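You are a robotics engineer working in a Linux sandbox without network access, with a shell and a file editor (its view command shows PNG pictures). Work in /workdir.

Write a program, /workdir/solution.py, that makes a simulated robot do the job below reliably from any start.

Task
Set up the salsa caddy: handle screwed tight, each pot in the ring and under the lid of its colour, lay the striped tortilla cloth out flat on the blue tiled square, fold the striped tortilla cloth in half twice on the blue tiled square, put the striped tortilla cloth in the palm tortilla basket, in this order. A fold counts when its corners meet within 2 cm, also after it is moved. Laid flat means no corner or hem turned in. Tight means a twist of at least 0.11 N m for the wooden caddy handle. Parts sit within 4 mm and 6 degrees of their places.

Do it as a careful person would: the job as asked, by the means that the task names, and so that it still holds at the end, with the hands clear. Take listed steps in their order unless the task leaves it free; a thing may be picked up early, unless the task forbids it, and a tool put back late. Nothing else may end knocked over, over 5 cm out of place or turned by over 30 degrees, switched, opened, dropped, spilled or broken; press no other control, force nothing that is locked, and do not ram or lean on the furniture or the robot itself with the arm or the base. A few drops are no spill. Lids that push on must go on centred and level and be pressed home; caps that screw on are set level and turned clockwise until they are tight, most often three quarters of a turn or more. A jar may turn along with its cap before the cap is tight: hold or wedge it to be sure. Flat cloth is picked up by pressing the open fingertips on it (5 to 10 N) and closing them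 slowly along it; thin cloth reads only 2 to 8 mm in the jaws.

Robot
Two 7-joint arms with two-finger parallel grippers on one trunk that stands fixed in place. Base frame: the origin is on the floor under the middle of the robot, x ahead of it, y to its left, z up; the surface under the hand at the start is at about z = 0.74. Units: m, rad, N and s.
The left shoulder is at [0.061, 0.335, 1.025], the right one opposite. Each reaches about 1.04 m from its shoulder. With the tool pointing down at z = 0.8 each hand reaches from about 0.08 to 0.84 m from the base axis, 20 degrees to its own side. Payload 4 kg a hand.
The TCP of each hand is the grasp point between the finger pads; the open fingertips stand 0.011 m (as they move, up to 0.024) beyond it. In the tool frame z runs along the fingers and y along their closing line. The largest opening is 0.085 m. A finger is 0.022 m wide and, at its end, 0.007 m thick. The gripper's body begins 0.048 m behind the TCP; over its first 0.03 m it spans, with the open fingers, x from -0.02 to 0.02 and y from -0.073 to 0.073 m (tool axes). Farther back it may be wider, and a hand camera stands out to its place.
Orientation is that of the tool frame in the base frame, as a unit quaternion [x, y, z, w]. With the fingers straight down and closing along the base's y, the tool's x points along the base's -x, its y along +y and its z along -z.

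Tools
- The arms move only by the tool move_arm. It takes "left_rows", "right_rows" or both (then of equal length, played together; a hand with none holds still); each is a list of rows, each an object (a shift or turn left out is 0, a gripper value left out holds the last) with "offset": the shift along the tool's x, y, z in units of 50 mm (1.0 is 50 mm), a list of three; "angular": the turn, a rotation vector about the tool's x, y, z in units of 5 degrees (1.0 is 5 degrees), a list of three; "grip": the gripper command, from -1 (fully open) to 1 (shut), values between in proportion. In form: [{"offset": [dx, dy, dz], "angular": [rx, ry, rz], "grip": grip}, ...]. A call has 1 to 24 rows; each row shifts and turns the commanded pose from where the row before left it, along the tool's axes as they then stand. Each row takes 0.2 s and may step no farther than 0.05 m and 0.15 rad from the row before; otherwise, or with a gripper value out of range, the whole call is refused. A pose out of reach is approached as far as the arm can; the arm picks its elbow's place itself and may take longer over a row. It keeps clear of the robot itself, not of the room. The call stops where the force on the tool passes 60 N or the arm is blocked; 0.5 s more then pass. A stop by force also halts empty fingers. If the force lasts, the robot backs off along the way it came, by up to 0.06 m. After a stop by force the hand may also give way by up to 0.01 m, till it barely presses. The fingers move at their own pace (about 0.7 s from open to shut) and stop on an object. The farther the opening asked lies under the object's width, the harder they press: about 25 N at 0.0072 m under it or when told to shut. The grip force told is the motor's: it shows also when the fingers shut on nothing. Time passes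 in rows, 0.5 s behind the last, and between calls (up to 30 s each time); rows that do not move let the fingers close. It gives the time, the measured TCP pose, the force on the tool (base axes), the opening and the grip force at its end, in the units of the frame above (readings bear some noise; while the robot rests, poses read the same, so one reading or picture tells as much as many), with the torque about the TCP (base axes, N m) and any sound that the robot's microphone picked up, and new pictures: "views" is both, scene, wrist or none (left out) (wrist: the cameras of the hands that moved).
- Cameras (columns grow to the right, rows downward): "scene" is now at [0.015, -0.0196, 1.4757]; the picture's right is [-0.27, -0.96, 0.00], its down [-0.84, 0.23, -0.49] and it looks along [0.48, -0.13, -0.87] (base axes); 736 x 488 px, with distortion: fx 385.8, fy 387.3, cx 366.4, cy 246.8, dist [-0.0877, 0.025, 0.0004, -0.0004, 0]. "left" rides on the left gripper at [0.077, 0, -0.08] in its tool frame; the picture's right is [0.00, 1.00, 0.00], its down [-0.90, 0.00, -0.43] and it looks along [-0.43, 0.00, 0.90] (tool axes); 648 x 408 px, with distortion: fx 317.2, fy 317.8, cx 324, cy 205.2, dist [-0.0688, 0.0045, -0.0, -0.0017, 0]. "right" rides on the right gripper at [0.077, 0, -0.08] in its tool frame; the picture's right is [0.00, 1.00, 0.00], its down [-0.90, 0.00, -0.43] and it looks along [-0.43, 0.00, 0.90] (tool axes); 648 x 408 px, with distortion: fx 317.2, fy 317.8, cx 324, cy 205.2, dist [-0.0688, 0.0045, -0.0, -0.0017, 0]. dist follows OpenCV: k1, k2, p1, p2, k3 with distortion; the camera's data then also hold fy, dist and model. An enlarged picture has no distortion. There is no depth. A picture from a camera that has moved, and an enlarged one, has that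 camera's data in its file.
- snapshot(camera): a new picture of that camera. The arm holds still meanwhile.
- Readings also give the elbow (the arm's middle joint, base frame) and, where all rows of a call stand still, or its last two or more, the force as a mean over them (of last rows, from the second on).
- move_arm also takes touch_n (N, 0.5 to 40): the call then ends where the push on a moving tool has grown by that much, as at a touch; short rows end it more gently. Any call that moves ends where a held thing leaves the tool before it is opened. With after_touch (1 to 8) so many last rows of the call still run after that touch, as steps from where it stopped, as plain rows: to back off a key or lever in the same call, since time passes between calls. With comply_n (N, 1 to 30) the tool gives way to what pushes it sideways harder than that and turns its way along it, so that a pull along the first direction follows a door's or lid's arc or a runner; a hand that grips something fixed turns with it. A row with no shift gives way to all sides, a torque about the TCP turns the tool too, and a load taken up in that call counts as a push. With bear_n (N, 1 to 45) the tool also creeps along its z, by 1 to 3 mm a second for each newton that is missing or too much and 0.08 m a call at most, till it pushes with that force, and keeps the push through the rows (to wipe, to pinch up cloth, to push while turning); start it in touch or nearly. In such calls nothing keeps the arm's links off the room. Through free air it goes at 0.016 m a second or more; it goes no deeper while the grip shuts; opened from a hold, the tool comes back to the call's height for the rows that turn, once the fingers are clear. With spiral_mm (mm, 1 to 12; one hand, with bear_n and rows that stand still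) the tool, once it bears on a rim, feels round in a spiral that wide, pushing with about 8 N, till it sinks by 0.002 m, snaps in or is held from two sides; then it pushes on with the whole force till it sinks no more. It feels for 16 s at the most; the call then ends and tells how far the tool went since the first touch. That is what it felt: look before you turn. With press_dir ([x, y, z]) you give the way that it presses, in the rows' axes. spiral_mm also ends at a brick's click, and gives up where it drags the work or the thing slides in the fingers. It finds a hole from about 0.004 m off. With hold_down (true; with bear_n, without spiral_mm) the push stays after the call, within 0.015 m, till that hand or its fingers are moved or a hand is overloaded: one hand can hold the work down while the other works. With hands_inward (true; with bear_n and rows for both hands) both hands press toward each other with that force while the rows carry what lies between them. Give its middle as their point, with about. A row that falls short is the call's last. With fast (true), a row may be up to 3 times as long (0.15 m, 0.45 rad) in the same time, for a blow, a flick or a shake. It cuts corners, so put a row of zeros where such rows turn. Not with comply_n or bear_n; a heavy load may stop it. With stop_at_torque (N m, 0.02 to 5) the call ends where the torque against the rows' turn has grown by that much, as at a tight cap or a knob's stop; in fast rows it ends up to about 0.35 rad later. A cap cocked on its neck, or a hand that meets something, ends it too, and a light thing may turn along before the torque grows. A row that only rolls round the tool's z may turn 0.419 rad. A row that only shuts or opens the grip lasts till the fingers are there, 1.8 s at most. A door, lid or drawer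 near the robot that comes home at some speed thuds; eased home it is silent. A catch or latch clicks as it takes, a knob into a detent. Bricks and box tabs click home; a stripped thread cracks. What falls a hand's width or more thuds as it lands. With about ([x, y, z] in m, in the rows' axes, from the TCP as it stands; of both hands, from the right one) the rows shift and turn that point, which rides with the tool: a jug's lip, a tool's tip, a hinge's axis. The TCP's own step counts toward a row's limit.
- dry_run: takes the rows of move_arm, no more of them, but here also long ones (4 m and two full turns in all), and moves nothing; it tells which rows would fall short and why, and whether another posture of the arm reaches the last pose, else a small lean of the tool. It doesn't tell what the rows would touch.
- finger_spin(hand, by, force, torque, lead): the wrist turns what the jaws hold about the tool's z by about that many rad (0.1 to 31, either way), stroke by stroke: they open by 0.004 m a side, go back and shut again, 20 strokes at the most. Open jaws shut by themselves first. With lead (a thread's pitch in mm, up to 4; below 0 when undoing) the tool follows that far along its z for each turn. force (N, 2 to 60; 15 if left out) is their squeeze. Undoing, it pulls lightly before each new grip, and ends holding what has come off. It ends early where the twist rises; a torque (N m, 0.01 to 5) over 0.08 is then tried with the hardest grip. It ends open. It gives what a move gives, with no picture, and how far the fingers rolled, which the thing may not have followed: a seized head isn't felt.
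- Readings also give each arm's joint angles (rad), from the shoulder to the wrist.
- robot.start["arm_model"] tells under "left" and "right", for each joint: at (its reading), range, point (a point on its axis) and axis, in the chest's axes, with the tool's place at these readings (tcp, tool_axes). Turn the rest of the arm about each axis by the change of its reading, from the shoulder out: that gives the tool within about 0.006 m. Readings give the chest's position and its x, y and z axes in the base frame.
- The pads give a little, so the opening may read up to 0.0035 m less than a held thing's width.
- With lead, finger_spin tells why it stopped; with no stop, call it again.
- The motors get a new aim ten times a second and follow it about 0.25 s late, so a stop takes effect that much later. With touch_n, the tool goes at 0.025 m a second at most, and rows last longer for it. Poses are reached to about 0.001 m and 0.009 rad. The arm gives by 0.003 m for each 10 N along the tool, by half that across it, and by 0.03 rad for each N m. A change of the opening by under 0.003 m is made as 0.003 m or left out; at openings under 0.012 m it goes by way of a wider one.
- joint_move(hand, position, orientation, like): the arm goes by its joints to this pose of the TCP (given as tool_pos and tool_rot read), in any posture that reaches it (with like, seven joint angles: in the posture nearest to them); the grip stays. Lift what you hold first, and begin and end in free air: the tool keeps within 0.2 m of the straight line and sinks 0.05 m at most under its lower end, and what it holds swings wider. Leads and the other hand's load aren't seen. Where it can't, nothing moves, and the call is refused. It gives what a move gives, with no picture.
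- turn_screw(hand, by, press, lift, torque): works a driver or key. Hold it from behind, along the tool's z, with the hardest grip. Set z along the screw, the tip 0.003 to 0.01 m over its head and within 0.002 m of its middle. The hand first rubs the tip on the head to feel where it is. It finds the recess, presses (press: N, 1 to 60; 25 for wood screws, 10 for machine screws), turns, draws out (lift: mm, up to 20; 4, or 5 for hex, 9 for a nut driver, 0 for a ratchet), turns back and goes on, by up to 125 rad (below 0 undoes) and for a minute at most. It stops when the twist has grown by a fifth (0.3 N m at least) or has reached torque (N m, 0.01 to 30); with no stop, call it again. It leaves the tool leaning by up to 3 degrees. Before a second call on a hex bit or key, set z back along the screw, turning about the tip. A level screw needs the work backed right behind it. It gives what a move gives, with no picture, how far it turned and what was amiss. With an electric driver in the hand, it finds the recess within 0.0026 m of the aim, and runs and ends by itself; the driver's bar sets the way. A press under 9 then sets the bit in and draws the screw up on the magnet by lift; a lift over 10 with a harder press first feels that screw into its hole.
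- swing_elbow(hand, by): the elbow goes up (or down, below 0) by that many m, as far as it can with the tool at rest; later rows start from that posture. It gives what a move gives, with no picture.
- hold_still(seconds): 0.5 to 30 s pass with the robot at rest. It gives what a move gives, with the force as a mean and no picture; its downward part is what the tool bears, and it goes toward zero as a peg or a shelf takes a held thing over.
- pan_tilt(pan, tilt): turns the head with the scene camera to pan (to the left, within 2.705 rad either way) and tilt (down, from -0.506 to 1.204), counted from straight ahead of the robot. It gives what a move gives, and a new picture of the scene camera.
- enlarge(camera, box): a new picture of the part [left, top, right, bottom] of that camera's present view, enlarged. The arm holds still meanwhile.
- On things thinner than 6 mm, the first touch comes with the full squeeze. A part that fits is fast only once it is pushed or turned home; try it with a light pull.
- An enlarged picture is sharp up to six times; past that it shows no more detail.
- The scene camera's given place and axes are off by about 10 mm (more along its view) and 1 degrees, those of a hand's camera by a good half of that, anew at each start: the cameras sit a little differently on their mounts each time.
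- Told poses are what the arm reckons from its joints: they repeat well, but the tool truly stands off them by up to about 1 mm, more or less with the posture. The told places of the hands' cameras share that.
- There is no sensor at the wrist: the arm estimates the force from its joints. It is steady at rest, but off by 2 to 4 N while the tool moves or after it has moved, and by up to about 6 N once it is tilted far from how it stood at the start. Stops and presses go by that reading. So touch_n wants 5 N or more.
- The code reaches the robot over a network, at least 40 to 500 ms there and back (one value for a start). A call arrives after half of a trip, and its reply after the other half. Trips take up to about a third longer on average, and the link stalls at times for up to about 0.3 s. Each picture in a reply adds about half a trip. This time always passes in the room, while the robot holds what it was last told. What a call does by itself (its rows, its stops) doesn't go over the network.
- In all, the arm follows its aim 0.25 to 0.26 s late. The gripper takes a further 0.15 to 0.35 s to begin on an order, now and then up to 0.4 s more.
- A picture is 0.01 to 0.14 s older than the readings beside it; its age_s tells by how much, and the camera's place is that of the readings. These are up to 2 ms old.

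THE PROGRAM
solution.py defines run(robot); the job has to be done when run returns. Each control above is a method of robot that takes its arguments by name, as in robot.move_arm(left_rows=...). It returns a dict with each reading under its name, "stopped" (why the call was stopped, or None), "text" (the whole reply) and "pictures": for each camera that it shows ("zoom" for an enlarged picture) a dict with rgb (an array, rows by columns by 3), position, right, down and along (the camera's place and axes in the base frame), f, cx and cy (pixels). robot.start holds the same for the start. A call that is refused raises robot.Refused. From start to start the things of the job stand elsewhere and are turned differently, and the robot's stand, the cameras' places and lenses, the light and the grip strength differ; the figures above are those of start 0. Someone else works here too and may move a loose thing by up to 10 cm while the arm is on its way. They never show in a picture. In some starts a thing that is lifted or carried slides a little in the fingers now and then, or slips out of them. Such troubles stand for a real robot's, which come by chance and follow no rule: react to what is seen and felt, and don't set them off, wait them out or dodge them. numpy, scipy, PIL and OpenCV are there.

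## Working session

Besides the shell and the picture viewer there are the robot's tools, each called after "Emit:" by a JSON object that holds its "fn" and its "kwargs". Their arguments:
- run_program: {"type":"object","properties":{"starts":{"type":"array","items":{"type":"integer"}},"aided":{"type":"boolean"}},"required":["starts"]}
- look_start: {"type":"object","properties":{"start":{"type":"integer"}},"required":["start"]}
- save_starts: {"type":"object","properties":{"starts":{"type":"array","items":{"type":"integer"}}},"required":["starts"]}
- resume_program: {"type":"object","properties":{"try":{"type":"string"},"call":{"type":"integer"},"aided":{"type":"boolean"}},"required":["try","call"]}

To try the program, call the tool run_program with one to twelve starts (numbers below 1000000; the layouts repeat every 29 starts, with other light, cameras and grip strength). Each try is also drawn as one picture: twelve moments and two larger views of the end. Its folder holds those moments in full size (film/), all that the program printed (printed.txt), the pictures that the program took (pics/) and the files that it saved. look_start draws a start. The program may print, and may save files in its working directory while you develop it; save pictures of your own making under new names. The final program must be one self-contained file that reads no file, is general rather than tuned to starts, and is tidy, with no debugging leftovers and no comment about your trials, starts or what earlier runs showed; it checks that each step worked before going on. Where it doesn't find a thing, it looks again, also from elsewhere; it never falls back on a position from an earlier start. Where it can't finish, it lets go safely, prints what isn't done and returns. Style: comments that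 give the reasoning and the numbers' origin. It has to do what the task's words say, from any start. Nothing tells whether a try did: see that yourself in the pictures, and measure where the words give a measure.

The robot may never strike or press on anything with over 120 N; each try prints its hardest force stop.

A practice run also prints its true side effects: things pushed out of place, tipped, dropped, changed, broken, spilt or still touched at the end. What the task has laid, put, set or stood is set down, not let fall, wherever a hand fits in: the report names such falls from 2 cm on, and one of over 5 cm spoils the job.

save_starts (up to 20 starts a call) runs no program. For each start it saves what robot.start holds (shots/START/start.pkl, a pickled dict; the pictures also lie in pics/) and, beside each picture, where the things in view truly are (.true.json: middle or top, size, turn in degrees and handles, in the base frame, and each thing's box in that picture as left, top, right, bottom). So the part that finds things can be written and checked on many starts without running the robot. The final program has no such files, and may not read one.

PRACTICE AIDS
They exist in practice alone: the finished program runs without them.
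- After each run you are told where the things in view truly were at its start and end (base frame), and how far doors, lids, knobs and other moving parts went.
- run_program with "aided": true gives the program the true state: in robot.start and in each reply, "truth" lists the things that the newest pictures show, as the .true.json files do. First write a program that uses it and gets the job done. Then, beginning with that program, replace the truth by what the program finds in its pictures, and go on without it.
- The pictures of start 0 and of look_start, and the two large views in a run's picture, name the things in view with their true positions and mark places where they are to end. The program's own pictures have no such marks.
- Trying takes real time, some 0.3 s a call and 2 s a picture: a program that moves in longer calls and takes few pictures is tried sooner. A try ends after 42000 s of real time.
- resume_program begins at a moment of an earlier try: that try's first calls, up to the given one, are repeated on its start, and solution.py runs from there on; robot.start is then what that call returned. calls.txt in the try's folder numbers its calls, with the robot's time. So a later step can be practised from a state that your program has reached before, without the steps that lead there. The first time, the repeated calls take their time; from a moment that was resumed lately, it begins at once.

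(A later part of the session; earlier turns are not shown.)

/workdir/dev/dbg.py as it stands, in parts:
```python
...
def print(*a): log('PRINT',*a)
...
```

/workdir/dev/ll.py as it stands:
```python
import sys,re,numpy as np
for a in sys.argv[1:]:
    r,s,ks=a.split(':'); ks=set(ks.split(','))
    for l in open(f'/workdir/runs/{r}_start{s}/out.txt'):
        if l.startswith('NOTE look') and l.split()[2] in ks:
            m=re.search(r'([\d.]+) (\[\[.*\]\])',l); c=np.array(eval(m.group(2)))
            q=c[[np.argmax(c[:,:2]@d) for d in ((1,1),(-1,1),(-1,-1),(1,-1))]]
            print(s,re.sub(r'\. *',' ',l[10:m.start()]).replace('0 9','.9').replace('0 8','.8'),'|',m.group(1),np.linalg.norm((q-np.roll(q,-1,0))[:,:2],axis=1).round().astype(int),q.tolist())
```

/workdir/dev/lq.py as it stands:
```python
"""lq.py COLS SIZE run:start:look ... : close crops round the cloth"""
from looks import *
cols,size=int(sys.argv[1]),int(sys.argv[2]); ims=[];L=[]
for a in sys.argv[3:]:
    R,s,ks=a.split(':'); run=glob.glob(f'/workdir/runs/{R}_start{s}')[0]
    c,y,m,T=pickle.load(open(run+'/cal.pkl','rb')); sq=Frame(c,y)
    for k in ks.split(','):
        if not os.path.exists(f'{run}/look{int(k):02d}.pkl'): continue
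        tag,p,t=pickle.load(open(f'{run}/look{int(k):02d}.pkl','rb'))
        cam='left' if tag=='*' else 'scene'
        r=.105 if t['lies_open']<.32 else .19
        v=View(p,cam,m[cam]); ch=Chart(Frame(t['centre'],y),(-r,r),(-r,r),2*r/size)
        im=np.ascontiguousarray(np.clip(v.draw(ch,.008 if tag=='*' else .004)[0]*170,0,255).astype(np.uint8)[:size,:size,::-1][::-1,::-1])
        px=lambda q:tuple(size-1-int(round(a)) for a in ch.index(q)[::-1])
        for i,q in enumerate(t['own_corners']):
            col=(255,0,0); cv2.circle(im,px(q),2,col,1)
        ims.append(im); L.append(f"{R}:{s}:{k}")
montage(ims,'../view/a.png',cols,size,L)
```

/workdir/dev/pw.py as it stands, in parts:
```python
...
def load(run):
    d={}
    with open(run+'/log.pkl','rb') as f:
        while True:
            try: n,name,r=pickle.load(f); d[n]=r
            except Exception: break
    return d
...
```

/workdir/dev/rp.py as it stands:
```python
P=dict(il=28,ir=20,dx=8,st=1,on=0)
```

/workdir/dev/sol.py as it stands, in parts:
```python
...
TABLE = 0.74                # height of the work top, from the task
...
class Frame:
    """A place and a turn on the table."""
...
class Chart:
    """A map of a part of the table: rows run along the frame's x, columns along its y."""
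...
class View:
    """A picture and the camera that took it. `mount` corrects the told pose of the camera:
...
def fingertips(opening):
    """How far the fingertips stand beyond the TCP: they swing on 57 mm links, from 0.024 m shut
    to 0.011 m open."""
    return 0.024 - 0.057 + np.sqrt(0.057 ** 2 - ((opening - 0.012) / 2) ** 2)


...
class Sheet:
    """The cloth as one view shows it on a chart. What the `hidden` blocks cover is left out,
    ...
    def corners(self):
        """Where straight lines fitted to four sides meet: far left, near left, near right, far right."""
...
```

View /workdir/view/a.png

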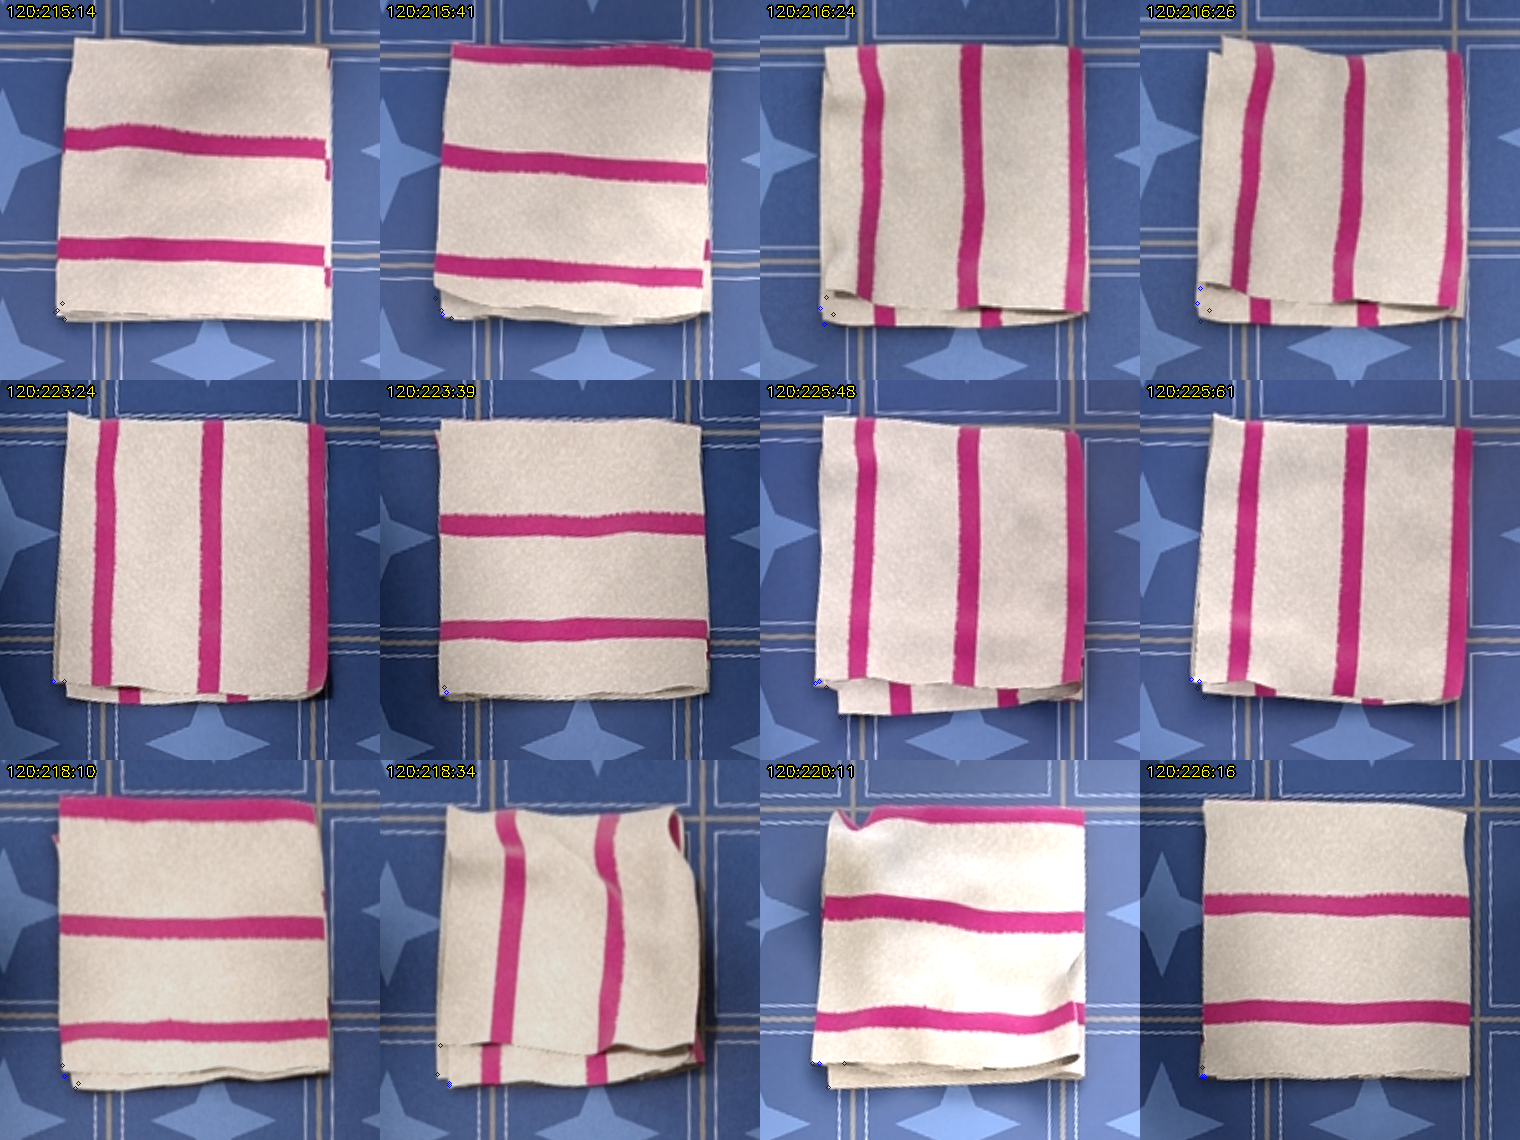

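```bash
cd /workdir/dev; cat src/50_sheet.py | sed -n 1,228p
```

```text
# ---------------------------------------------------------------- seeing the cloth

CLOTH = 0.295               # side of the cloth, measured as it lies flat
STRIPE_PITCH = CLOTH / 5
BASKET = 0.21               # outer side of the basket, whose corners are rounded by 0.03
BASKET_HEIGHT = 0.04
INSET = 0.032               # from a corner along the hem to a pinch: 2 cm of cloth stay beside the fingers


def fabric(rgb):
    """Masks of what has the cloth's colours, and of its magenta stripes alone. Ratios of the
    colours are used, since shadows leave them much as they are."""
    red, green, blue = np.log(np.moveaxis(cv2.GaussianBlur(rgb, (0, 0), 0.8), -1, 0) + 0.02)
    warmth, pink = red - blue, (red + blue) / 2 - green     # warmth: tiles under -0.2, cloth 0.15, wood 0.58
    striped = (pink > 0.08) & (warmth > 0.12) & (blue > green - 0.05) & (blue - green > 0.6 * pink - 0.15)
    return striped | ((warmth > -0.06) & (warmth < 0.35) & (np.abs(pink) < 0.1)), striped & (pink > 0.35)


def fabric_on_weave(rgb):
    """The same on a chart of the basket, which tints the cloth. The weave has far less blue than the
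    cloth in any light; Otsu's threshold parts the two."""
    stripes = fabric(rgb)[1]
    red, _, blue = np.moveaxis(cv2.GaussianBlur(rgb, (0, 0), 0.8), -1, 0)
    share = np.uint8(255 * blue / (red + blue + 0.01))
    least, _ = cv2.threshold(share[~grown(stripes, 2)], 0, 1, cv2.THRESH_OTSU)
    return grown(stripes, 1) | (share > least), stripes


def ramp(value, bad, good):
    """A mark that goes from 0 at `bad` to 1 at `good`."""
    return np.clip((value - bad) / (good - bad), 0, 1)


class Block:
    """Something that stands on the table: a box with rounded corners, or a cylinder.
    Of a hollow one only the wall is in the way."""

    def __init__(self, frame, width, radius, height, hollow=False):
        self.frame, self.radius, self.height, self.hollow = frame, radius, height, hollow
        self.straight = width / 2 - radius

    def outside(self, points):
        """How far points lie outside its outline; below 0 within."""
        past = np.abs(self.frame.local(points)) - self.straight
        return np.linalg.norm(np.maximum(past, 0), axis=-1) + np.minimum(past.max(axis=-1), 0) - self.radius

    def clearance(self, balls):
        """The least gap to any of the balls (x, y, z, radius)."""
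        beside = np.abs(self.outside(balls)) if self.hollow else np.maximum(self.outside(balls), 0)
        return np.min(np.hypot(beside, np.maximum(balls[:, 2] - TABLE - self.height, 0)) - balls[:, 3])

    def silhouette(self, view, chart, height):
        """1 where it covers a chart that is drawn at that height."""
        rim = self.frame.world(np.sign(OUTWARD) * self.straight + OUTWARD * self.radius)
        rays = np.concatenate([above(rim, 0.005), above(rim, self.height)]) - view.pos
        points = view.pos + rays * (TABLE + height - view.pos[2]) / rays[:, 2:]
        hull = cv2.convexHull(np.int32(chart.index(points)[:, ::-1] * 16))
        return cv2.fillConvexPoly(np.zeros(chart.xy.shape[:2], np.float32), hull, 1, shift=4)


def basket_at(frame):
    return Block(frame, BASKET, 0.03, BASKET_HEIGHT, hollow=True)


def find_basket(view, near):
    """The basket within 0.13 m of `near`: its opening, as a step up in yellow, is matched at every turn."""
    chart, small = (Chart(Frame(near), (-half, half), (-half, half), 0.002) for half in (0.289, 0.159))
    red, green, blue = np.log(np.moveaxis(cv2.GaussianBlur(view.draw(chart, BASKET_HEIGHT)[0], (0, 0), 1), -1, 0) + 0.01)
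    yellow = np.clip(2 * green - red - blue, 0.12, 0.45)        # wood 0.1 to 0.25, the weave 0.3 and more
    found = []
    for yaw in np.radians(np.arange(-44, 46, 2)):
        basket = basket_at(Frame(near, yaw))
        # The outer walls count for neither side, since they take on the colour of what they face.
        within, around = (area * (1 - cv2.GaussianBlur(area, (0, 0), 4)) for area in
                          (np.float32(basket.outside(small.xy) < -0.004), 1 - basket.silhouette(view, small, BASKET_HEIGHT)))
        _, best, _, place = cv2.minMaxLoc(cv2.matchTemplate(yellow, within / within.sum() - around / around.sum(), cv2.TM_CCORR))
        found.append((best, Frame(chart.point(place[::-1]) - small.origin, yaw)))
    contrast, frame = max(found, key=lambda entry: entry[0])
    note("basket", contrast, frame.centre, frame.yaw)
    return basket_at(frame) if contrast > 0.08 else None


def find_board(view, square):
    """The purple prep board right of the square, in a list that is empty if it is not seen."""
    chart = Chart(square, (-0.22, 0.1), (-0.5, -0.1), 0.002)
    rgb, seen = view.draw(chart, BOARD)
    red, green, blue = np.moveaxis(cv2.GaussianBlur(rgb, (0, 0), 1), -1, 0)
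    purple = main_blob(opened(seen & (np.minimum(red, blue) > 1.07 * green), 6))
    return [Block(*bounding_box(chart.xy[purple]), 0, BOARD)] if purple.any() else []


def find_stripes(view, chart, height):
    """Points of the largest cluster of the cloth's stripes. Nothing else in the room is magenta,
    whereas the floor beyond the table's edge has much the cloth's hue."""
    rgb, seen = view.draw(chart, height)
    stripes = opened(fabric(rgb)[1] & seen, 1)
    points = chart.xy[stripes & main_blob(grown(stripes, round(0.04 / chart.cell)), stripes)]
    return points if len(points) * chart.cell ** 2 > 3e-4 else None


class Tip:
    """A corner of the cloth's outline, with the directions of the two edges that leave it."""

    def __init__(self, sheet, index):
        self.index, self.point = index, sheet.along(index)
        self.edges = unit([sheet.along(index + 45 * way) - sheet.along(index + 6 * way) for way in (1, -1)])
        self.inward = unit(self.edges.sum(axis=0))
        self.angle = np.arccos(np.clip(self.edges[0] @ self.edges[1], -1, 1))
        # A true corner of the cloth is square, and has one stripe, which runs along one of its edges.
        # That stripe is 11 mm wide, and begins 18 mm from one hem and 30 mm from the opposite one.
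        steps = np.arange(0.006, 0.056, 0.002)
        patch = self.point + steps[:, None, None] * self.edges[0] + steps[:, None] * self.edges[1]
        stripes = sheet.chart.read(sheet.stripes, patch)
        band = (steps > 0.013) & (steps < 0.047)
        match = max(ndimage.maximum_filter1d(side[band], 5, axis=0).mean(axis=1).max() - 4 * side[~band].mean()
                    for side in (stripes, stripes.T))
        self.true = ramp(match, 0.4, 0.9) * ramp(abs(self.angle - np.pi / 2), 0.65, 0.25)


class Sheet:
    """The cloth as one view shows it on a chart. What the `hidden` blocks cover is left out,
    since the caddy's stone and its white pot have the cloth's hue."""

    def __init__(self, view, chart, hidden=(), height=0.003, masks=fabric):
        self.chart = chart
        rgb, seen = view.draw(chart, height)
        for block in hidden:
            seen &= block.silhouette(view, chart, height) == 0
        mask, stripes = masks(rgb)
        mask = main_blob(opened(closed(mask & seen, 1), round(0.004 / chart.cell)), stripes)
        self.mask = ndimage.binary_fill_holes(mask)
        self.stripes = stripes & self.mask
        if self.stripes.sum() * chart.cell ** 2 < 2e-4:
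            raise Trouble("the cloth was not seen")
        self.open = self.mask.sum() * (chart.cell / CLOTH) ** 2     # the share of it that lies open
        self.centre = chart.xy[self.mask].mean(axis=0)
        self.depth = ndimage.distance_transform_edt(self.mask) * chart.cell
        edge = ndimage.gaussian_filter1d(chart.point(outline(self.mask)), 1.5, axis=0, mode="wrap")
        length = np.concatenate([[0], np.cumsum(np.linalg.norm(np.diff(edge, axis=0), axis=1))])
        self.edge = np.stack([np.interp(np.arange(0, length[-1], 0.001), length, values) for values in edge.T], axis=1)

    def along(self, millimetres):
        """Points of the outline, which runs anticlockwise."""
        return self.edge[millimetres % len(self.edge)]

    def tips(self):
        ahead, behind = (np.roll(self.edge, shift, axis=0) - self.edge for shift in (-25, 25))
        angle = np.angle((behind @ [1, 1j]) / (ahead @ [1, 1j])) % (2 * np.pi)
        sharpest = (angle == ndimage.minimum_filter1d(angle, 45, mode="wrap")) & (angle < 2.65)
        return [Tip(self, index) for index in np.flatnonzero(sharpest)]

    def hem(self):
        """How much each point of the outline looks like a hem: stripes run along a hem or square
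        to it, while a chance fold cuts them at any angle. Angles times four make the two alike."""
        down, across = np.gradient(cv2.GaussianBlur(np.float32(self.stripes), (0, 0), 1.5))
        slope = (down + 1j * across) * np.exp(1j * self.chart.frame.yaw) * (self.depth > 0.006)
        grain, weight = (ndimage.gaussian_filter(layer, 0.015 / self.chart.cell)
                         for layer in (slope ** 4, np.abs(slope) ** 4))
        grain /= weight + 1e-7
        tangent = unit(np.roll(self.edge, -12, axis=0) - np.roll(self.edge, 12, axis=0)) @ [1, 1j]
        rows, cols = np.round(self.chart.index(self.edge)).astype(int).T
        return np.real(grain[rows, cols] / tangent ** 4)

    def corners(self):
        """Where straight lines fitted to four sides meet: far left, near left, near right, far right."""
        frame, size = bounding_box(self.edge, self.chart.frame.yaw)
        local = frame.local(self.edge)
        side = np.argmin(np.hstack([size / 2 - local, size / 2 + local]), axis=1)
        lines = []
        for number in range(4):
            dx, dy, x, y = cv2.fitLine(np.float32(self.edge[side == number] * 1000), cv2.DIST_L1, 0, 0.01, 0.001)[:, 0]
            lines.append(np.cross([x / 1000, y / 1000, 1], [dx, dy, 0]))
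        meets = np.cross(lines, np.roll(lines, -1, axis=0))
        return meets[:, :2] / (meets[:, 2:] + 1e-9)

    @property
    def sides(self):
        """Lengths of the left, near, right and far side."""
        return np.linalg.norm(self.corners - np.roll(self.corners, -1, axis=0), axis=1)

    def ends(self):
        """The points of the outline that lie nearest to the corners."""
        return self.edge[np.linalg.norm(self.corners[:, None] - self.edge, axis=-1).argmin(axis=1)]

    @property
    def blunt(self):
        """How far the outline stays short of each corner: 0.004 at a whole one, more at one turned in."""
        return np.linalg.norm(self.corners - self.ends, axis=1)

    @property
    def straight(self):
        """How well the stripes keep to straight lines at their true spacing: 0.94 if they do, less
        by 0.08 if they stray by 4 mm."""
        across = toward(np.radians(np.arange(0, 180, 0.5)))
        return np.abs(np.exp(2j * np.pi / STRIPE_PITCH * self.chart.xy[self.stripes] @ across).mean(axis=0)).max()

    def pinch_place(self, tip, along):
        """The place nearest to a tip at which jaws that close across `along` stand well within the
        outline. A hem that gets into the jaws is squeezed into a lasting curl."""
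        near, inset = tip.point, INSET + 0.006 * (1 - tip.true)
        cells = self.chart.xy[self.mask & (np.linalg.norm(self.chart.xy - near, axis=-1) < 0.075)]
        margins = Frame((0, 0), heading(along)).world([(x, y) for x in (-0.011, 0.011) for y in (-0.03, 0.03)]
                                                      + [(-inset, 0), (inset, 0)])
        outside = (1 - self.chart.read(self.mask, cells[:, None] + margins)).sum(axis=1)
        return cells[np.argmin(np.linalg.norm(cells - near, axis=1) + 0.02 * outside)]

    def handholds(self):
        """Pairs of places to hang the cloth up by, each with a mark and the direction in which the
        rest of the cloth lies. Best is a whole hem with its two corners. Hung by part of a hem, the
        cloth comes down with the next hem in the open, and two corners are neighbours two times in three."""
        for first, second in itertools.permutations(self.tips, 2):
            length = (second.index - first.index) % len(self.edge)
            chord = dist(first.point, second.point)
            if not 0.115 < chord < 1.1 * CLOTH:
                continue
            hem = ramp(np.roll(self.hem, -first.index)[12:length - 12].mean(), 0.0, 0.75)
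            hem *= ramp(chord * 1000 / length, 0.8, 0.94)
            mark = max(hem, 0.3) * min(chord / CLOTH, 1) + 0.25 * (first.true + second.true)
            along = second.point - first.point
            if hem > 0.3 or first.index < second.index:
                places = [self.pinch_place(tip, along) for tip in (first, second)]
                yield mark, places, toward(heading(along) + np.pi / 2) if hem > 0.3 else unit(self.centre - np.mean(places, axis=0))
```

```bash
cd /workdir/dev; cat looks.py | head -20; cat r2.py mk.sh; cat > bt.py <<'E'
"""bite vs reading"""
from looks import *
import re
rows=[]
for run in sorted(glob.glob('/workdir/runs/'+sys.argv[1])):
    c,y,m,T=pickle.load(open(run+'/cal.pkl','rb')); sq=Frame(c,y)
    k=None;P=[]
    for l in open(run+'/out.txt'):
        if l.startswith('NOTE look'): k=int(l.split()[2]);P=[]
        if 'bear_n' in l and ' p=' in l: P.append((np.array(eval(re.search(r' p=(\[.*?\])',l).group(1))),float(re.search(r' o=(-?[\d.]+)',l).group(1)),float(re.search(r' g=([\d.]+)',l).group(1)),eval(re.search(r' F=(\[.*?\])',l).group(1))))
        if l.startswith('NOTE pinch'): pp=l[11:].strip()
        if l.startswith(('NOTE act put_away','NOTE act straighten')):
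            tag,p,t=pickle.load(open(f'{run}/look{k:02d}.pkl','rb'))
            s=Sheet(View(p,'scene',m['scene']),Chart(sq,(-0.21,0.25),(-0.25,0.3),0.0015),())
            pos,o=P[-2][:2]; near=pos[0]-o/2
            e=s.edge[np.abs(s.edge[:,1]-pos[1])<0.012]; seen=e[e[:,0]>s.centre[0],0].mean()
            rows.append((round(1e3*(t['centre'][0]+0.073-near),1),round(1e3*(seen-near),1),round(1e3*(s.corners[[0,3],0].mean()-near),1),run[-3:],k,pp,'z %.1f'%(1e3*(pos[2]-TABLE-fingertips(o))),'end near %.1f'%(1e3*(P[-1][0][0]-P[-1][1]/2-near)),P[-1][1:3],P[-2][3][2],t['size']))
for r in sorted(rows): print(*r)
E
timeout 250 python3 bt.py '120*'
```

```text
from common import *
def tile(run,f,size=300):
    c,y,m,T=pickle.load(open(run+'/cal.pkl','rb')); sq=Frame(c,y)
    tag,p,t=pickle.load(open(f,'rb')); v=View(p,'scene',m['scene'])
    if tag.startswith('*'):
        im=p['rgb'][:,:,::-1]; w=im.shape[0]; x=(im.shape[1]-w)//2; return cv2.resize(im[:,x:x+w],(size,size),interpolation=cv2.INTER_AREA),tag
    ch=Chart(sq,(-.24,.26),(-.22,.28),.5/size); im=np.ascontiguousarray(np.clip(v.draw(ch,.003)[0]*180,0,255).astype(np.uint8)[:,:,::-1])
    for q in (t or {}).get('own_corners',()): cv2.circle(im,tuple(int(round(a)) for a in ch.index(q)[::-1]),3,(0,220,0),1)
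    return np.ascontiguousarray(im[::-1,::-1]),tag
if __name__=='__main__':
    cols,size,which=int(sys.argv[1]),int(sys.argv[2]),sys.argv[3]; ims=[];L=[]
    for r in sys.argv[4:]:
      for run in sorted(glob.glob('/workdir/runs/'+r)):
        for f in sorted(glob.glob(run+'/look*.pkl')):
            im,tag=tile(run,f,size)
            if which=='all' or (which=='flat' and not tag.startswith('*')) or any(tag.startswith(w) for w in which.split(',')): ims.append(im); L.append(run.split('start')[-1]+':'+f[-6:-4]+tag)
    montage(ims,'../view/a.png',cols,size,L)
PEEK=True
class Enough(Exception): pass
def fold_second(self,sheet,attempt):
    left,right=sheet.corners[[0,1]].mean(axis=0),sheet.corners[[2,3]].mean(axis=0)
    start=station(left+P.get('il',28)/1e3*unit(right-left),right+P.get('ir',16)/1e3*unit(left-right))
    start[:2]+=P.get('dx',0)/1e3*toward(start[2])
    return self.double_over(start,[(self.spot,FOLD_OVER_EDGE)],P.get('open',40)/1e3+0.004*attempt,DOUBLE if attempt<LAST_ATTEMPT else HELD,rest=P.get('rest',0)/1e3)
ClothJob.fold_second=fold_second
def run(robot):
    rig,sq=resumed(robot); log('P',P)
    try:
        c=ClothJob(rig,sq,np.array(TRUTH['stone caddy base']['centre'][:2]))
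        sheet=c.look(); c.look_at_basket(); note_sheet(c,sheet)
        c.carry_out(c.fold_second,sheet); sheet=c.look(); note_sheet(c,sheet)
        if P.get('st'): sheet=c.work_on_square(c.straighten,sheet)
        if is_quartered(sheet) and P.get('on',1):
            c.carry_out(c.put_away,sheet); c.check_basket(); log('NOTE DONE')
    except Enough: pass
    except Exception: log(_tb.format_exc())
#!/bin/bash
cd /workdir/dev; echo "P=dict($1)" > rp.py; python3 build.py dbg.py r0.py ${R:-r1.py} rp.pyTraceback (most recent call last):
  File "/workdir/dev/bt.py", line 17, in <module>
    rows.append((round(1e3*(t['centre'][0]+0.073-near),1),round(1e3*(seen-near),1),round(1e3*(s.corners[[0,3],0].mean()-near),1),run[-3:],k,pp,'z %.1f'%(1e3*(pos[2]-TABLE-fingertips(o))),'end near %.1f'%(1e3*(P[-1][0][0]-P[-1][1]/2-near)),P[-1][1:3],P[-2][3][2],t['size']))
                                                                                                                                                                                                                                                                      ~^^^^^^^^
KeyError: 'size'
```

```bash
cd /workdir/dev; sed -i "s/,t\['size'\]))/,round(t['centre'][2]-.74,3)))/" bt.py; timeout 250 python3 bt.py '120*'; timeout 100 python3 bt.py '11[489]*';  grep -n "def fingertips" -A6 src/*.py
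```

```text
13.3 27.0 24.9 224 24 [0.0016] [39.2] z 2.4 end near 1.4 (0.0124, 2.0) 6.8 0.009
14.1 23.7 24.0 218 10 [0.0] [22.2] z 2.7 end near -0.4 (0.0116, 0.0) 7.8 0.003
15.3 22.4 22.9 221 28 [0.0048] [4.5] z 2.3 end near -2.6 (0.0131, 0.1) 7.8 0.003
15.4 26.5 26.3 216 47 [0.0] [29.0] z 1.5 end near 1.3 (0.012, 0.1) 7.3 0.009
16.2 24.7 25.9 223 39 [0.0027] [41.1] z 2.7 end near 2.5 (0.0127, 0.0) 6.9 0.003
16.4 23.2 22.6 216 24 [0.0] [30.2] z 2.1 end near -1.0 (0.0113, 0.2) 7.4 0.004
16.7 23.9 24.7 215 14 [0.0] [17.2] z 2.1 end near 1.8 (0.0103, 0.0) 7.0 0.003
17.1 23.9 24.1 225 61 [0.0044] [5.2] z 2.5 end near -1.2 (0.0128, 3.9) 7.3 0.004
17.3 26.1 26.2 223 24 [0.0] [33.5] z 2.7 end near 1.3 (0.0124, 0.4) 7.3 0.004
17.5 23.8 24.9 225 48 [0.0] [29.7] z 2.3 end near 1.1 (0.0124, 0.0) 7.8 0.003
18.1 20.8 25.4 223 26 [0.0] [33.2] z 2.7 end near 4.0 (0.0119, 0.0) 7.8 0.003
18.1 23.7 24.2 222 36 [0.004] [6.6] z 1.6 end near -0.1 (0.0133, 0.0) 6.5 0.005
18.3 26.1 26.2 226 16 [0.0029] [25.6] z 2.2 end near 2.4 (0.0128, 4.6) 7.9 0.003
18.8 24.6 25.3 226 37 [0.0041] [8.2] z 2.0 end near 1.6 (0.0107, 1.2) 7.7 0.003
19.0 26.8 27.4 221 8 [0.0045] [5.4] z 2.0 end near 3.1 (0.0109, 1.1) 7.5 0.003
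19.3 22.2 25.1 215 16 [0.0] [17.8] z 2.2 end near 2.5 (0.0121, 0.5) 7.9 0.003
19.3 24.4 24.8 218 36 [0.002] [26.9] z 2.4 end near 2.3 (0.0132, 0.2) 8.1 0.005
19.5 24.4 25.3 224 13 [0.002] [38.9] z 2.4 end near 1.0 (0.0128, 2.3) 8.4 0.003
19.6 25.5 27.1 223 25 [0.0] [31.2] z 2.7 end near 1.4 (0.0116, 0.0) 7.0 0.003
19.7 22.8 23.4 225 50 [0.0016] [36.6] z 2.4 end near 1.0 (0.012, 1.3) 8.2 0.004
19.9 25.6 26.1 216 49 [0.0] [30.4] z 1.6 end near 3.0 (0.012, 0.1) 7.1 0.008
20.1 24.4 25.3 215 41 [0.004] [6.4] z 2.0 end near 1.2 (0.0121, 1.9) 8.6 0.003
20.3 26.0 24.8 220 11 [0.0016] [25.2] z 2.3 end near 0.3 (0.0136, 3.4) 7.3 0.006
20.9 23.3 26.9 223 27 [0.0016] [40.9] z 2.5 end near 1.7 (0.0127, 2.8) 7.1 0.003
20.9 29.1 29.0 226 38 [0.0041] [6.1] z 1.7 end near 3.0 (0.0119, 0.9) 8.0 0.003
21.1 27.9 28.8 216 48 [0.0] [30.9] z 2.0 end near 2.6 (0.0115, 0.0) 7.3 0.008
21.1 29.1 29.1 224 25 [0.0048] [9.7] z 2.0 end near 3.1 (0.0124, 0.2) 7.8 0.009
21.3 23.6 26.0 220 13 [0.002] [25.3] z 2.2 end near 3.8 (0.012, 0.6) 8.9 0.005
21.3 26.7 27.9 216 25 [0.0016] [37.5] z 2.1 end near 1.2 (0.0129, 3.3) 7.6 0.003
21.3 27.9 29.9 218 11 [0.0016] [26.7] z 2.1 end near 3.5 (0.012, 0.5) 7.1 0.002
21.5 25.5 27.6 215 42 [0.004] [4.0] z 2.0 end near 1.5 (0.0121, 1.0) 8.1 0.003
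22.0 24.9 24.5 225 51 [0.0016] [37.2] z 2.2 end near -0.8 (0.0128, 0.4) 7.4 0.004
22.1 23.2 24.6 218 12 [0.002] [26.4] z 2.4 end near 1.5 (0.0132, 1.5) 7.0 0.003
22.2 26.8 27.9 218 37 [0.002] [27.0] z 2.3 end near 2.6 (0.0128, 3.0) 7.2 0.005
22.4 21.5 27.4 220 12 [0.002] [26.0] z 2.2 end near 0.4 (0.0132, 1.4) 8.6 0.005
22.6 23.5 27.0 216 26 [0.0032] [5.0] z 1.8 end near 3.9 (0.012, 0.3) 7.4 0.003
22.6 25.6 27.1 218 13 [0.002] [26.7] z 2.4 end near 1.6 (0.0124, 2.0) 7.6 0.003
22.8 29.1 30.6 221 9 [0.0045] [6.6] z 2.1 end near 4.0 (0.012, 4.2) 7.6 0.003
22.9 24.0 25.2 218 34 [0.0016] [26.9] z 2.5 end near 0.5 (0.0128, 2.9) 7.4 0.005
23.0 27.2 28.9 225 49 [0.0016] [37.2] z 2.5 end near 2.7 (0.0128, 2.1) 7.4 0.003
23.0 28.1 28.6 218 35 [0.002] [26.7] z 2.1 end near 2.6 (0.0124, 2.4) 8.0 0.005
23.1 26.4 28.0 222 37 [0.0036] [10.0] z 1.4 end near 1.8 (0.0116, 1.3) 7.5 0.005
23.1 28.4 29.0 215 15 [0.0] [17.0] z 2.0 end near 2.6 (0.0121, 1.3) 6.4 0.003
23.3 26.3 27.1 220 14 [0.0016] [25.5] z 2.4 end near 1.9 (0.012, 1.2) 7.8 0.004
23.3 30.5 29.3 225 62 [0.0024] [36.9] z 2.1 end near 2.2 (0.0132, 2.3) 6.9 0.003
23.4 29.6 29.6 216 50 [0.0] [31.2] z 1.6 end near 4.6 (0.0129, 3.6) 7.0 0.008
23.5 26.9 29.0 215 17 [0.0] [17.6] z 1.7 end near 3.0 (0.0123, 2.3) 7.6 0.003
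24.3 26.8 29.0 221 29 [0.004] [5.4] z 2.1 end near 2.9 (0.0109, 1.8) 8.9 0.003
24.6 27.7 28.7 224 14 [0.0024] [38.9] z 2.4 end near 2.2 (0.012, 0.3) 8.2 0.003
20.8 26.4 27.0 130 2 [0.0024] [45.0] z 1.3 end near 2.1 (0.0129, 0.1) 7.4 0.004
21.8 25.2 26.2 130 2 [0.0044] [9.3] z 1.6 end near 1.8 (0.0133, 0.8) 7.4 0.004
22.9 22.0 23.9 130 4 [0.0044] [4.9] z 1.5 end near 0.5 (0.0129, 0.1) 9.6 0.003
25.3 26.7 29.5 130 3 [0.0044] [5.2] z 1.3 end near 3.3 (0.0129, 0.4) 8.0 0.003
29.4 27.5 29.5 130 5 [0.0041] [8.6] z 1.6 end near 4.0 (0.0136, 2.8) 8.2 0.003
src/20_motion.py:17:def fingertips(opening):
src/20_motion.py-18-    """How far the fingertips stand beyond the TCP: they swing on 57 mm links, from 0.024 m shut
src/20_motion.py-19-    to 0.011 m open."""
src/20_motion.py-20-    return 0.024 - 0.057 + np.sqrt(0.057 ** 2 - ((opening - 0.012) / 2) ** 2)
src/20_motion.py-21-
src/20_motion.py-22-
src/20_motion.py-23-def yaw_and_lean(rot):
```

```bash
cd /workdir/dev; timeout 60 python3 ll.py 120:225:13,16,19,22,25,28,30,33,35,38,42,46 120:232:33,36,38,41,43,46,49,52 120:223:10,14,16,19,21,22 | cut -c1-200; timeout 120 python3 lq.py 4 380 120:225:16,19,30,33 120:232:33,38,43,49 120:223:14,16,21,22
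```

```text
225 13 open .98 str .94 sides [293 289 288 290 ] blunt [ 2 2 11 2 ]  | 0.98 [295 279 280 295] [[150, 147, 2], [-145, 146, 1], [-133, -133, 9], [147, -148, 1]]
225 16 open .98 str .94 sides [287 292 291 291 ] blunt [ 1 15 2 4 ]  | 0.98 [278 283 293 292] [[143, 150, 1], [-135, 142, 9], [-153, -140, 1], [140, -142, 2]]
225 19 open .99 str .94 sides [293 288 292 295 ] blunt [ 3 1 12 3 ]  | 0.99 [292 280 281 296] [[143, 147, 2], [-149, 149, 1], [-135, -131, 9], [145, -149, 1]]
225 22 open .98 str .94 sides [288 294 293 292 ] blunt [ 2 15 2 3 ]  | 0.99 [279 284 295 292] [[146, 147, 1], [-133, 136, 12], [-148, -148, 1], [147, -145, 2]]
225 25 open .99 str .94 sides [293 292 293 294 ] blunt [ 3 4 13 5 ]  | 0.99 [292 281 285 294] [[140, 145, 2], [-152, 142, 1], [-138, -139, 13], [147, -149, 1]]
225 28 open .98 str .94 sides [290 293 291 292 ] blunt [ 2 15 2 5 ]  | 0.99 [282 285 290 292] [[150, 147, 1], [-132, 140, 13], [-150, -144, 1], [140, -145, 2]]
225 30 open .99 str .94 sides [294 292 291 292 ] blunt [ 2 3 13 4 ]  | 0.99 [293 281 281 293] [[143, 149, 2], [-150, 155, 1], [-139, -126, 9], [141, -144, 1]]
225 33 open 1 00 str .94 sides [292 293 294 294 ] blunt [ 2 14 2 4 ]  | 0.99 [281 284 293 295] [[145, 150, 1], [-136, 139, 9], [-154, -144, 1], [139, -145, 2]]
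225 35 open .99 str .94 sides [292 294 290 292 ] blunt [ 2 3 13 4 ]  | 1.0 [293 281 280 293] [[144, 145, 2], [-149, 145, 1], [-133, -136, 9], [147, -148, 1]]
225 38 open .99 str .94 sides [293 292 292 295 ] blunt [ 1 15 2 4 ]  | 1.0 [282 283 291 296] [[153, 147, 1], [-129, 139, 10], [-151, -143, 1], [140, -149, 2]]
225 42 open .95 str .93 sides [280 282 291 293 ] blunt [ 1 10 0 4 ]  | 0.95 [274 277 292 295] [[142, 141, 1], [-132, 131, 9], [-145, -146, 1], [147, -154, 2]]
225 46 open .99 str .93 sides [289 291 292 293 ] blunt [9 1 2 1 ]  | 0.99 [282 294 295 282] [[136, 130, 10], [-145, 147, 1], [-148, -147, 2], [147, -152, 1]]
232 33 open 1 00 str .94 sides [293 293 294 291 ] blunt [ 1 2 3 10 ]  | 0.99 [293 296 280 276] [[147, 145, 1], [-146, 148, 1], [-147, -148, 1], [132, -131, 9]]
232 36 open .99 str .94 sides [292 293 292 293 ] blunt [ 6 2 14 4 ]  | 0.99 [291 283 275 295] [[137, 138, 1], [-154, 137, 1], [-135, -145, 13], [140, -157, 1]]
232 38 open .99 str .94 sides [293 292 291 295 ] blunt [ 3 15 2 6 ]  | 0.99 [281 276 295 295] [[145, 151, 1], [-136, 139, 10], [-155, -136, 1], [140, -144, 1]]
232 41 open .99 str .94 sides [295 291 293 293 ] blunt [ 4 3 13 6 ]  | 0.99 [293 283 275 296] [[142, 146, 1], [-151, 150, 1], [-137, -133, 9], [137, -150, 1]]
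232 43 open .99 str .94 sides [291 292 292 292 ] blunt [ 2 14 4 5 ]  | 0.99 [282 275 295 293] [[147, 149, 1], [-135, 145, 10], [-159, -129, 1], [136, -144, 1]]
232 46 open .99 str .94 sides [291 292 294 293 ] blunt [ 3 0 16 2 ]  | 0.99 [293 282 277 295] [[140, 148, 1], [-153, 144, 1], [-131, -137, 11], [146, -147, 1]]
232 49 open 1 00 str .94 sides [291 292 294 295 ] blunt [ 4 1 13 4 ]  | 0.99 [292 284 278 296] [[140, 146, 1], [-152, 146, 1], [-135, -137, 12], [143, -150, 1]]
232 52 open 1 00 str .94 sides [292 292 293 295 ] blunt [ 2 15 1 5 ]  | 0.99 [283 278 295 294] [[152, 150, 1], [-131, 142, 11], [-156, -135, 1], [139, -144, 1]]
223 10 open .96 str .92 sides [281 293 294 287 ] blunt [ 1 18 1 6 ]  | 0.96 [275 278 289 293] [[128, 149, 1], [-145, 120, 20], [-149, -158, 1], [140, -144, 1]]
223 14 open .99 str .94 sides [294 291 289 296 ] blunt [ 5 2 14 1 ]  | 0.99 [295 284 277 296] [[144, 148, 1], [-151, 144, 1], [-128, -139, 10], [149, -148, 4]]
223 16 open 1 00 str .94 sides [293 294 293 294 ] blunt [ 5 14 2 5 ]  | 1.0 [282 280 291 296] [[145, 148, 1], [-137, 137, 11], [-153, -143, 4], [138, -148, 1]]
223 19 open .99 str .94 sides [291 292 293 292 ] blunt [ 5 4 15 2 ]  | 0.99 [293 282 279 293] [[136, 141, 1], [-157, 133, 1], [-132, -148, 10], [147, -152, 2]]
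223 21 open .99 str .94 sides [290 292 294 293 ] blunt [ 3 4 4 12 ]  | 1.0 [290 295 282 275] [[142, 146, 4], [-148, 144, 1], [-146, -151, 1], [135, -129, 9]]
223 22 open .99 str .93 sides [291 290 292 294 ] blunt [8 4 4 4 ]  | 0.99 [275 291 295 285] [[130, 139, 11], [-145, 148, 5], [-149, -143, 1], [146, -146, 1]]
```

View /workdir/view/a.png

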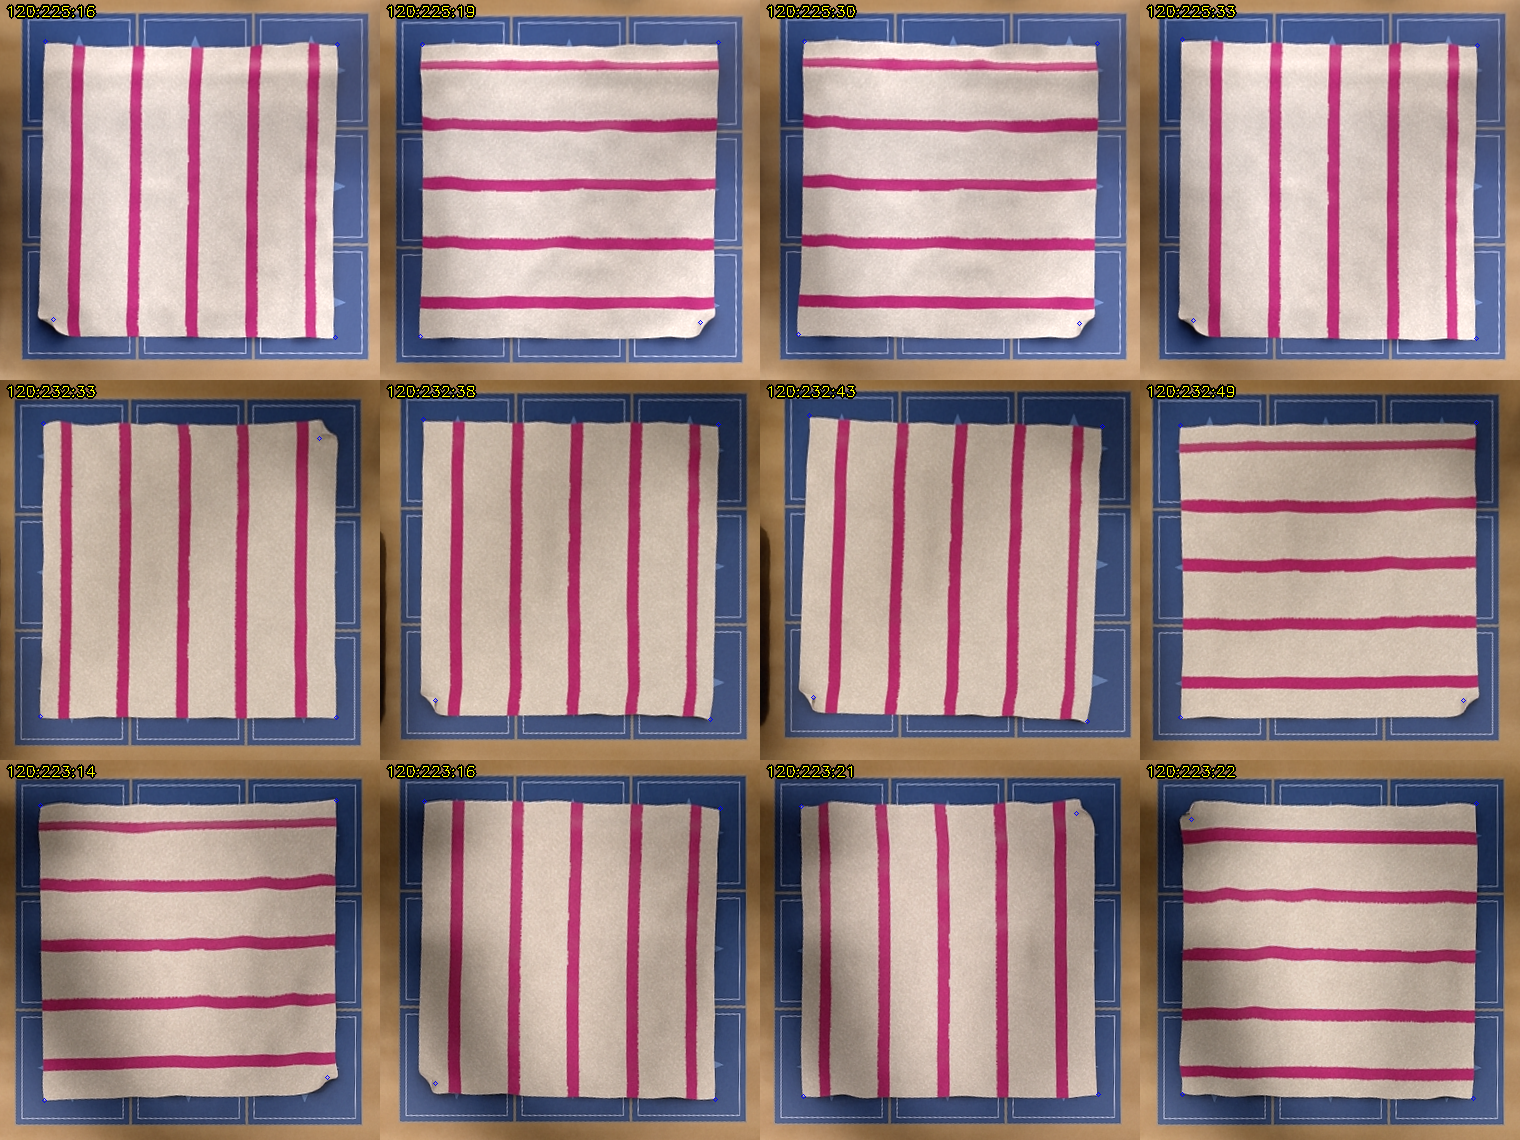

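```bash
cd /workdir/dev; sed -i 's/ o=(\[\\d.\]+)/ o=(-?[\\d.]+)/' f2.py; timeout 60 python3 f2.py '120*' | tail -9 | cut -c1-200; ls ../runs | cut -d_ -f1 | uniq -c | awk '$1>3' | tail -8 | tr '\n' ' '; for r in 098 099 100 101 102 103 104; do timeout 60 python3 f2.py "$r*" | sed 's/ miss.*\] o / o /; s/hang \(\[[^]]*\]\).*gap/\1 gap/' | cut -c1-110; done
```

```text
120:221 miss [-1 -1] [-2  2] o 40 [3.5 6.1] [21.7 3.0] [3.5, 2.4] hang [34 36 40 37] (0,2,2) (-2,2,3) (4,-3,1) gap 8 [155 149 153 144 ] [4 4 5 1 ]
120:221 miss [ 1 -1] [ 2 -1] o 40 [3.2 3.2] [22.5 16.4] [3.2, 2.9] hang [36 39 56 37] (0,4,10) (5,7,7) (3,3,1) gap 9 [151 148 153 145 ] [3 5 4 3 ]
120:222 miss [3 2] [ 7 -1] o 40 [2.9 2.3] [36.0 23.0] [2.0, 2.3] hang [-3  1 44 37] (1,11,11) (55,67,4) (49,76,1) gap 90 [193 177 167 136 ] [ 4 47 23 1 ]
120:222 miss [-11 -11] [ 9 -2] o 40 [2.9 2.9] [13.1 21.9] [2.9, 2.3] hang [38 37 60 52] (-8,-19,6) (2,-6,8) (15,3,1) gap 32 [151 149 151 145 ] [5 5 3 4 ]
120:223 miss [4 0] [6 7] o 40 [3.2 3.5] [12.9 11.8] [2.7, 3.2] hang [43 35 46 42] (-12,-3,10) (-4,2,9) (0,6,1) gap 17 [156 152 152 140 ] [ 1 11 6 4 ]
120:223 miss [-6  1] [-8  0] o 45 [3.2 2.7] [40.6 11.9] [2.4, 2.7] hang [35 47 44 44] (5,0,3) (1,2,5) (8,1,1) gap 8 [154 149 152 143 ] [4 3 5 4 ]
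120:224 miss [2 1] [3 0] o 40 [3.2 2.4] [38.4 38.8] [2.4, 2.4] hang [32 32 46 33] (-1,1,9) (7,-1,10) (1,2,2) gap 10 [150 149 150 142 ] [2 5 3 3 ]
120:224 miss [-4  1] [-5  2] o 40 [2.7 2.7] [18.0 19.2] [2.0, 2.4] hang [-6  2 40 41] (10,33,13) (41,106,1) (138,79,3) gap 159 [144 171 198 144 ] [ 8 1 56 8 ]
120:224 miss [-3 -2] [11 12] o 44 [9.6 2.7] [37.7 11.0] [9.6, 2.7] hang [-8 -1 52 43] (21,-12,3) (68,120,1) (52,103,1) gap 140 [120 221 226 147 ] [ 3 4 66 4 ]
     12 072       8 073      12 079      12 093      12 094      12 104      12 105      12 120 098:130 o 40 [3.1 2.4] [44.9 44.7] [2.4, 2.4] [37 43 48 60] gap 27 [153 154 150 143 ] [ 2 11 10 4 ]
100:130 o 44 [2. 2.4] [45.0 44.8] [2.0, 2.4] [-1  9 43 44] gap 114 [103 196 229 148 ] [ 4 1 58 7 ]
102:130 o 72 [3.1 3.1] [7.0 8.2] [3.1, 3.1] [33 39 48 50] gap 16 [161 149 147 144 ] [4 7 5 8 ]
103:130 o 45 [2.4 5.1] [45.1 8.6] [2.4, 2.0] [36 38 45 40] gap 10 [152 148 147 144 ] [4 5 3 3 ]
104:199 o 46 [7.2 3.6] [15.7 5.7] [3.6, 3.6] [28 31 37 33] gap 5 [154 149 150 145 ] [4 4 3 3 ]
104:199 o 46 [2.8 2.8] [24.9 24.5] [2.0, 2.4] [34 41 62 61] gap 41 [157 171 153 146 ] [ 0 27 11 5 ]
104:200 o 46 [2.9 2.6] [40.2 41.2] [2.6, 2.6] [31 31 43 35] gap 10 [150 149 150 145 ] [3 5 5 3 ]
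104:201 o 46 [6.1 2.5] [6.5 35.7] [2.9, 2.5] [34 36 57 37] gap 18 [155 153 155 142 ] [ 1 11 9 4 ]
104:202 o 46 [4.8 2.8] [8.5 26.8] [3.2, 2.3] [29 34 38 32] gap 10 [152 149 151 143 ] [2 3 4 3 ]
104:203 o 46 [4.4 4.] [7.2 34.7] [3.6, 2.0] [29 29 56 33] gap 28 [149 167 153 141 ] [ 3 17 9 12 ]
104:204 o 46 [5.7 2.3] [4.3 34.5] [2.7, 2.3] [32 28 37 35] gap 13 [154 148 153 145 ] [2 4 5 3 ]
104:205 o 46 [8.5 4.8] [13.0 5.2] [2.7, 3.7] [26 25 44 34] gap 18 [150 147 152 143 ] [2 3 5 6 ]
104:206 o 46 [6.9 6.4] [15.6 12.9] [3.6, 4.1] [33 34 49 33] gap 22 [150 161 149 148 ] [ 4 15 3 2 ]
104:207 o 46 [2.2 4.3] [33.7 7.6] [1.4, 3.6] [-23 -17  50  40] gap 129 [131 205 234 138 ] [ 1 1 67 2 ]
104:217 o 46 [7.5 3.2] [16.1 25.1] [3.5, 2.5] [36 29 43 30] gap 11 [147 151 152 143 ] [1 5 6 4 ]
104:219 o 46 [6.1 4.8] [10.2 7.1] [2.1, 2.3] [-5  2 74 41] gap 127 [110 173 204 146 ] [10 8 44 6 ]
104:219 o 46 [6.3 4.] [10.5 5.2] [2.7, 3.6] [30 34 46 33] gap 7 [153 150 154 145 ] [4 3 4 4 ]
104:219 o 46 [5.3 4.4] [6.1 8.3] [2.7, 3.2] [35 32 55 38] gap 15 [151 156 154 141 ] [2 9 8 2 ]Traceback (most recent call last):
  File "/workdir/dev/f2.py", line 13, in <module>
    if 'bear_n' in l and op is None: op=round(1e3*float(re.search(r' o=(-?[\d.]+)',l).group(1)))
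                                                        ^^^^^^^^^^^^^^^^^^^^^^^^^^^^^^^^^^^
AttributeError: 'NoneType' object has no attribute 'group'
Traceback (most recent call last):
  File "/workdir/dev/f2.py", line 26, in <module>
    print(run[14:].replace('_start',':'),'miss',(R@(prev[D]-prev[A])[:2]).round().astype(int),(R@(prev[C]-prev[B])[:2]).round().astype(int),'o',op,pp,pin,'hang',pk[[A,B,C,D],2] if pk is not None else '',' '.join('(%d,%d,%d)'%(*(p[:2]-c[A,:2]),p[2]) for p in c[[B,C,D]]),'gap %d'%gap(c),ps)
                                                                                                                                                   ^^
NameError: name 'pp' is not defined. Did you mean: 'np'?
```

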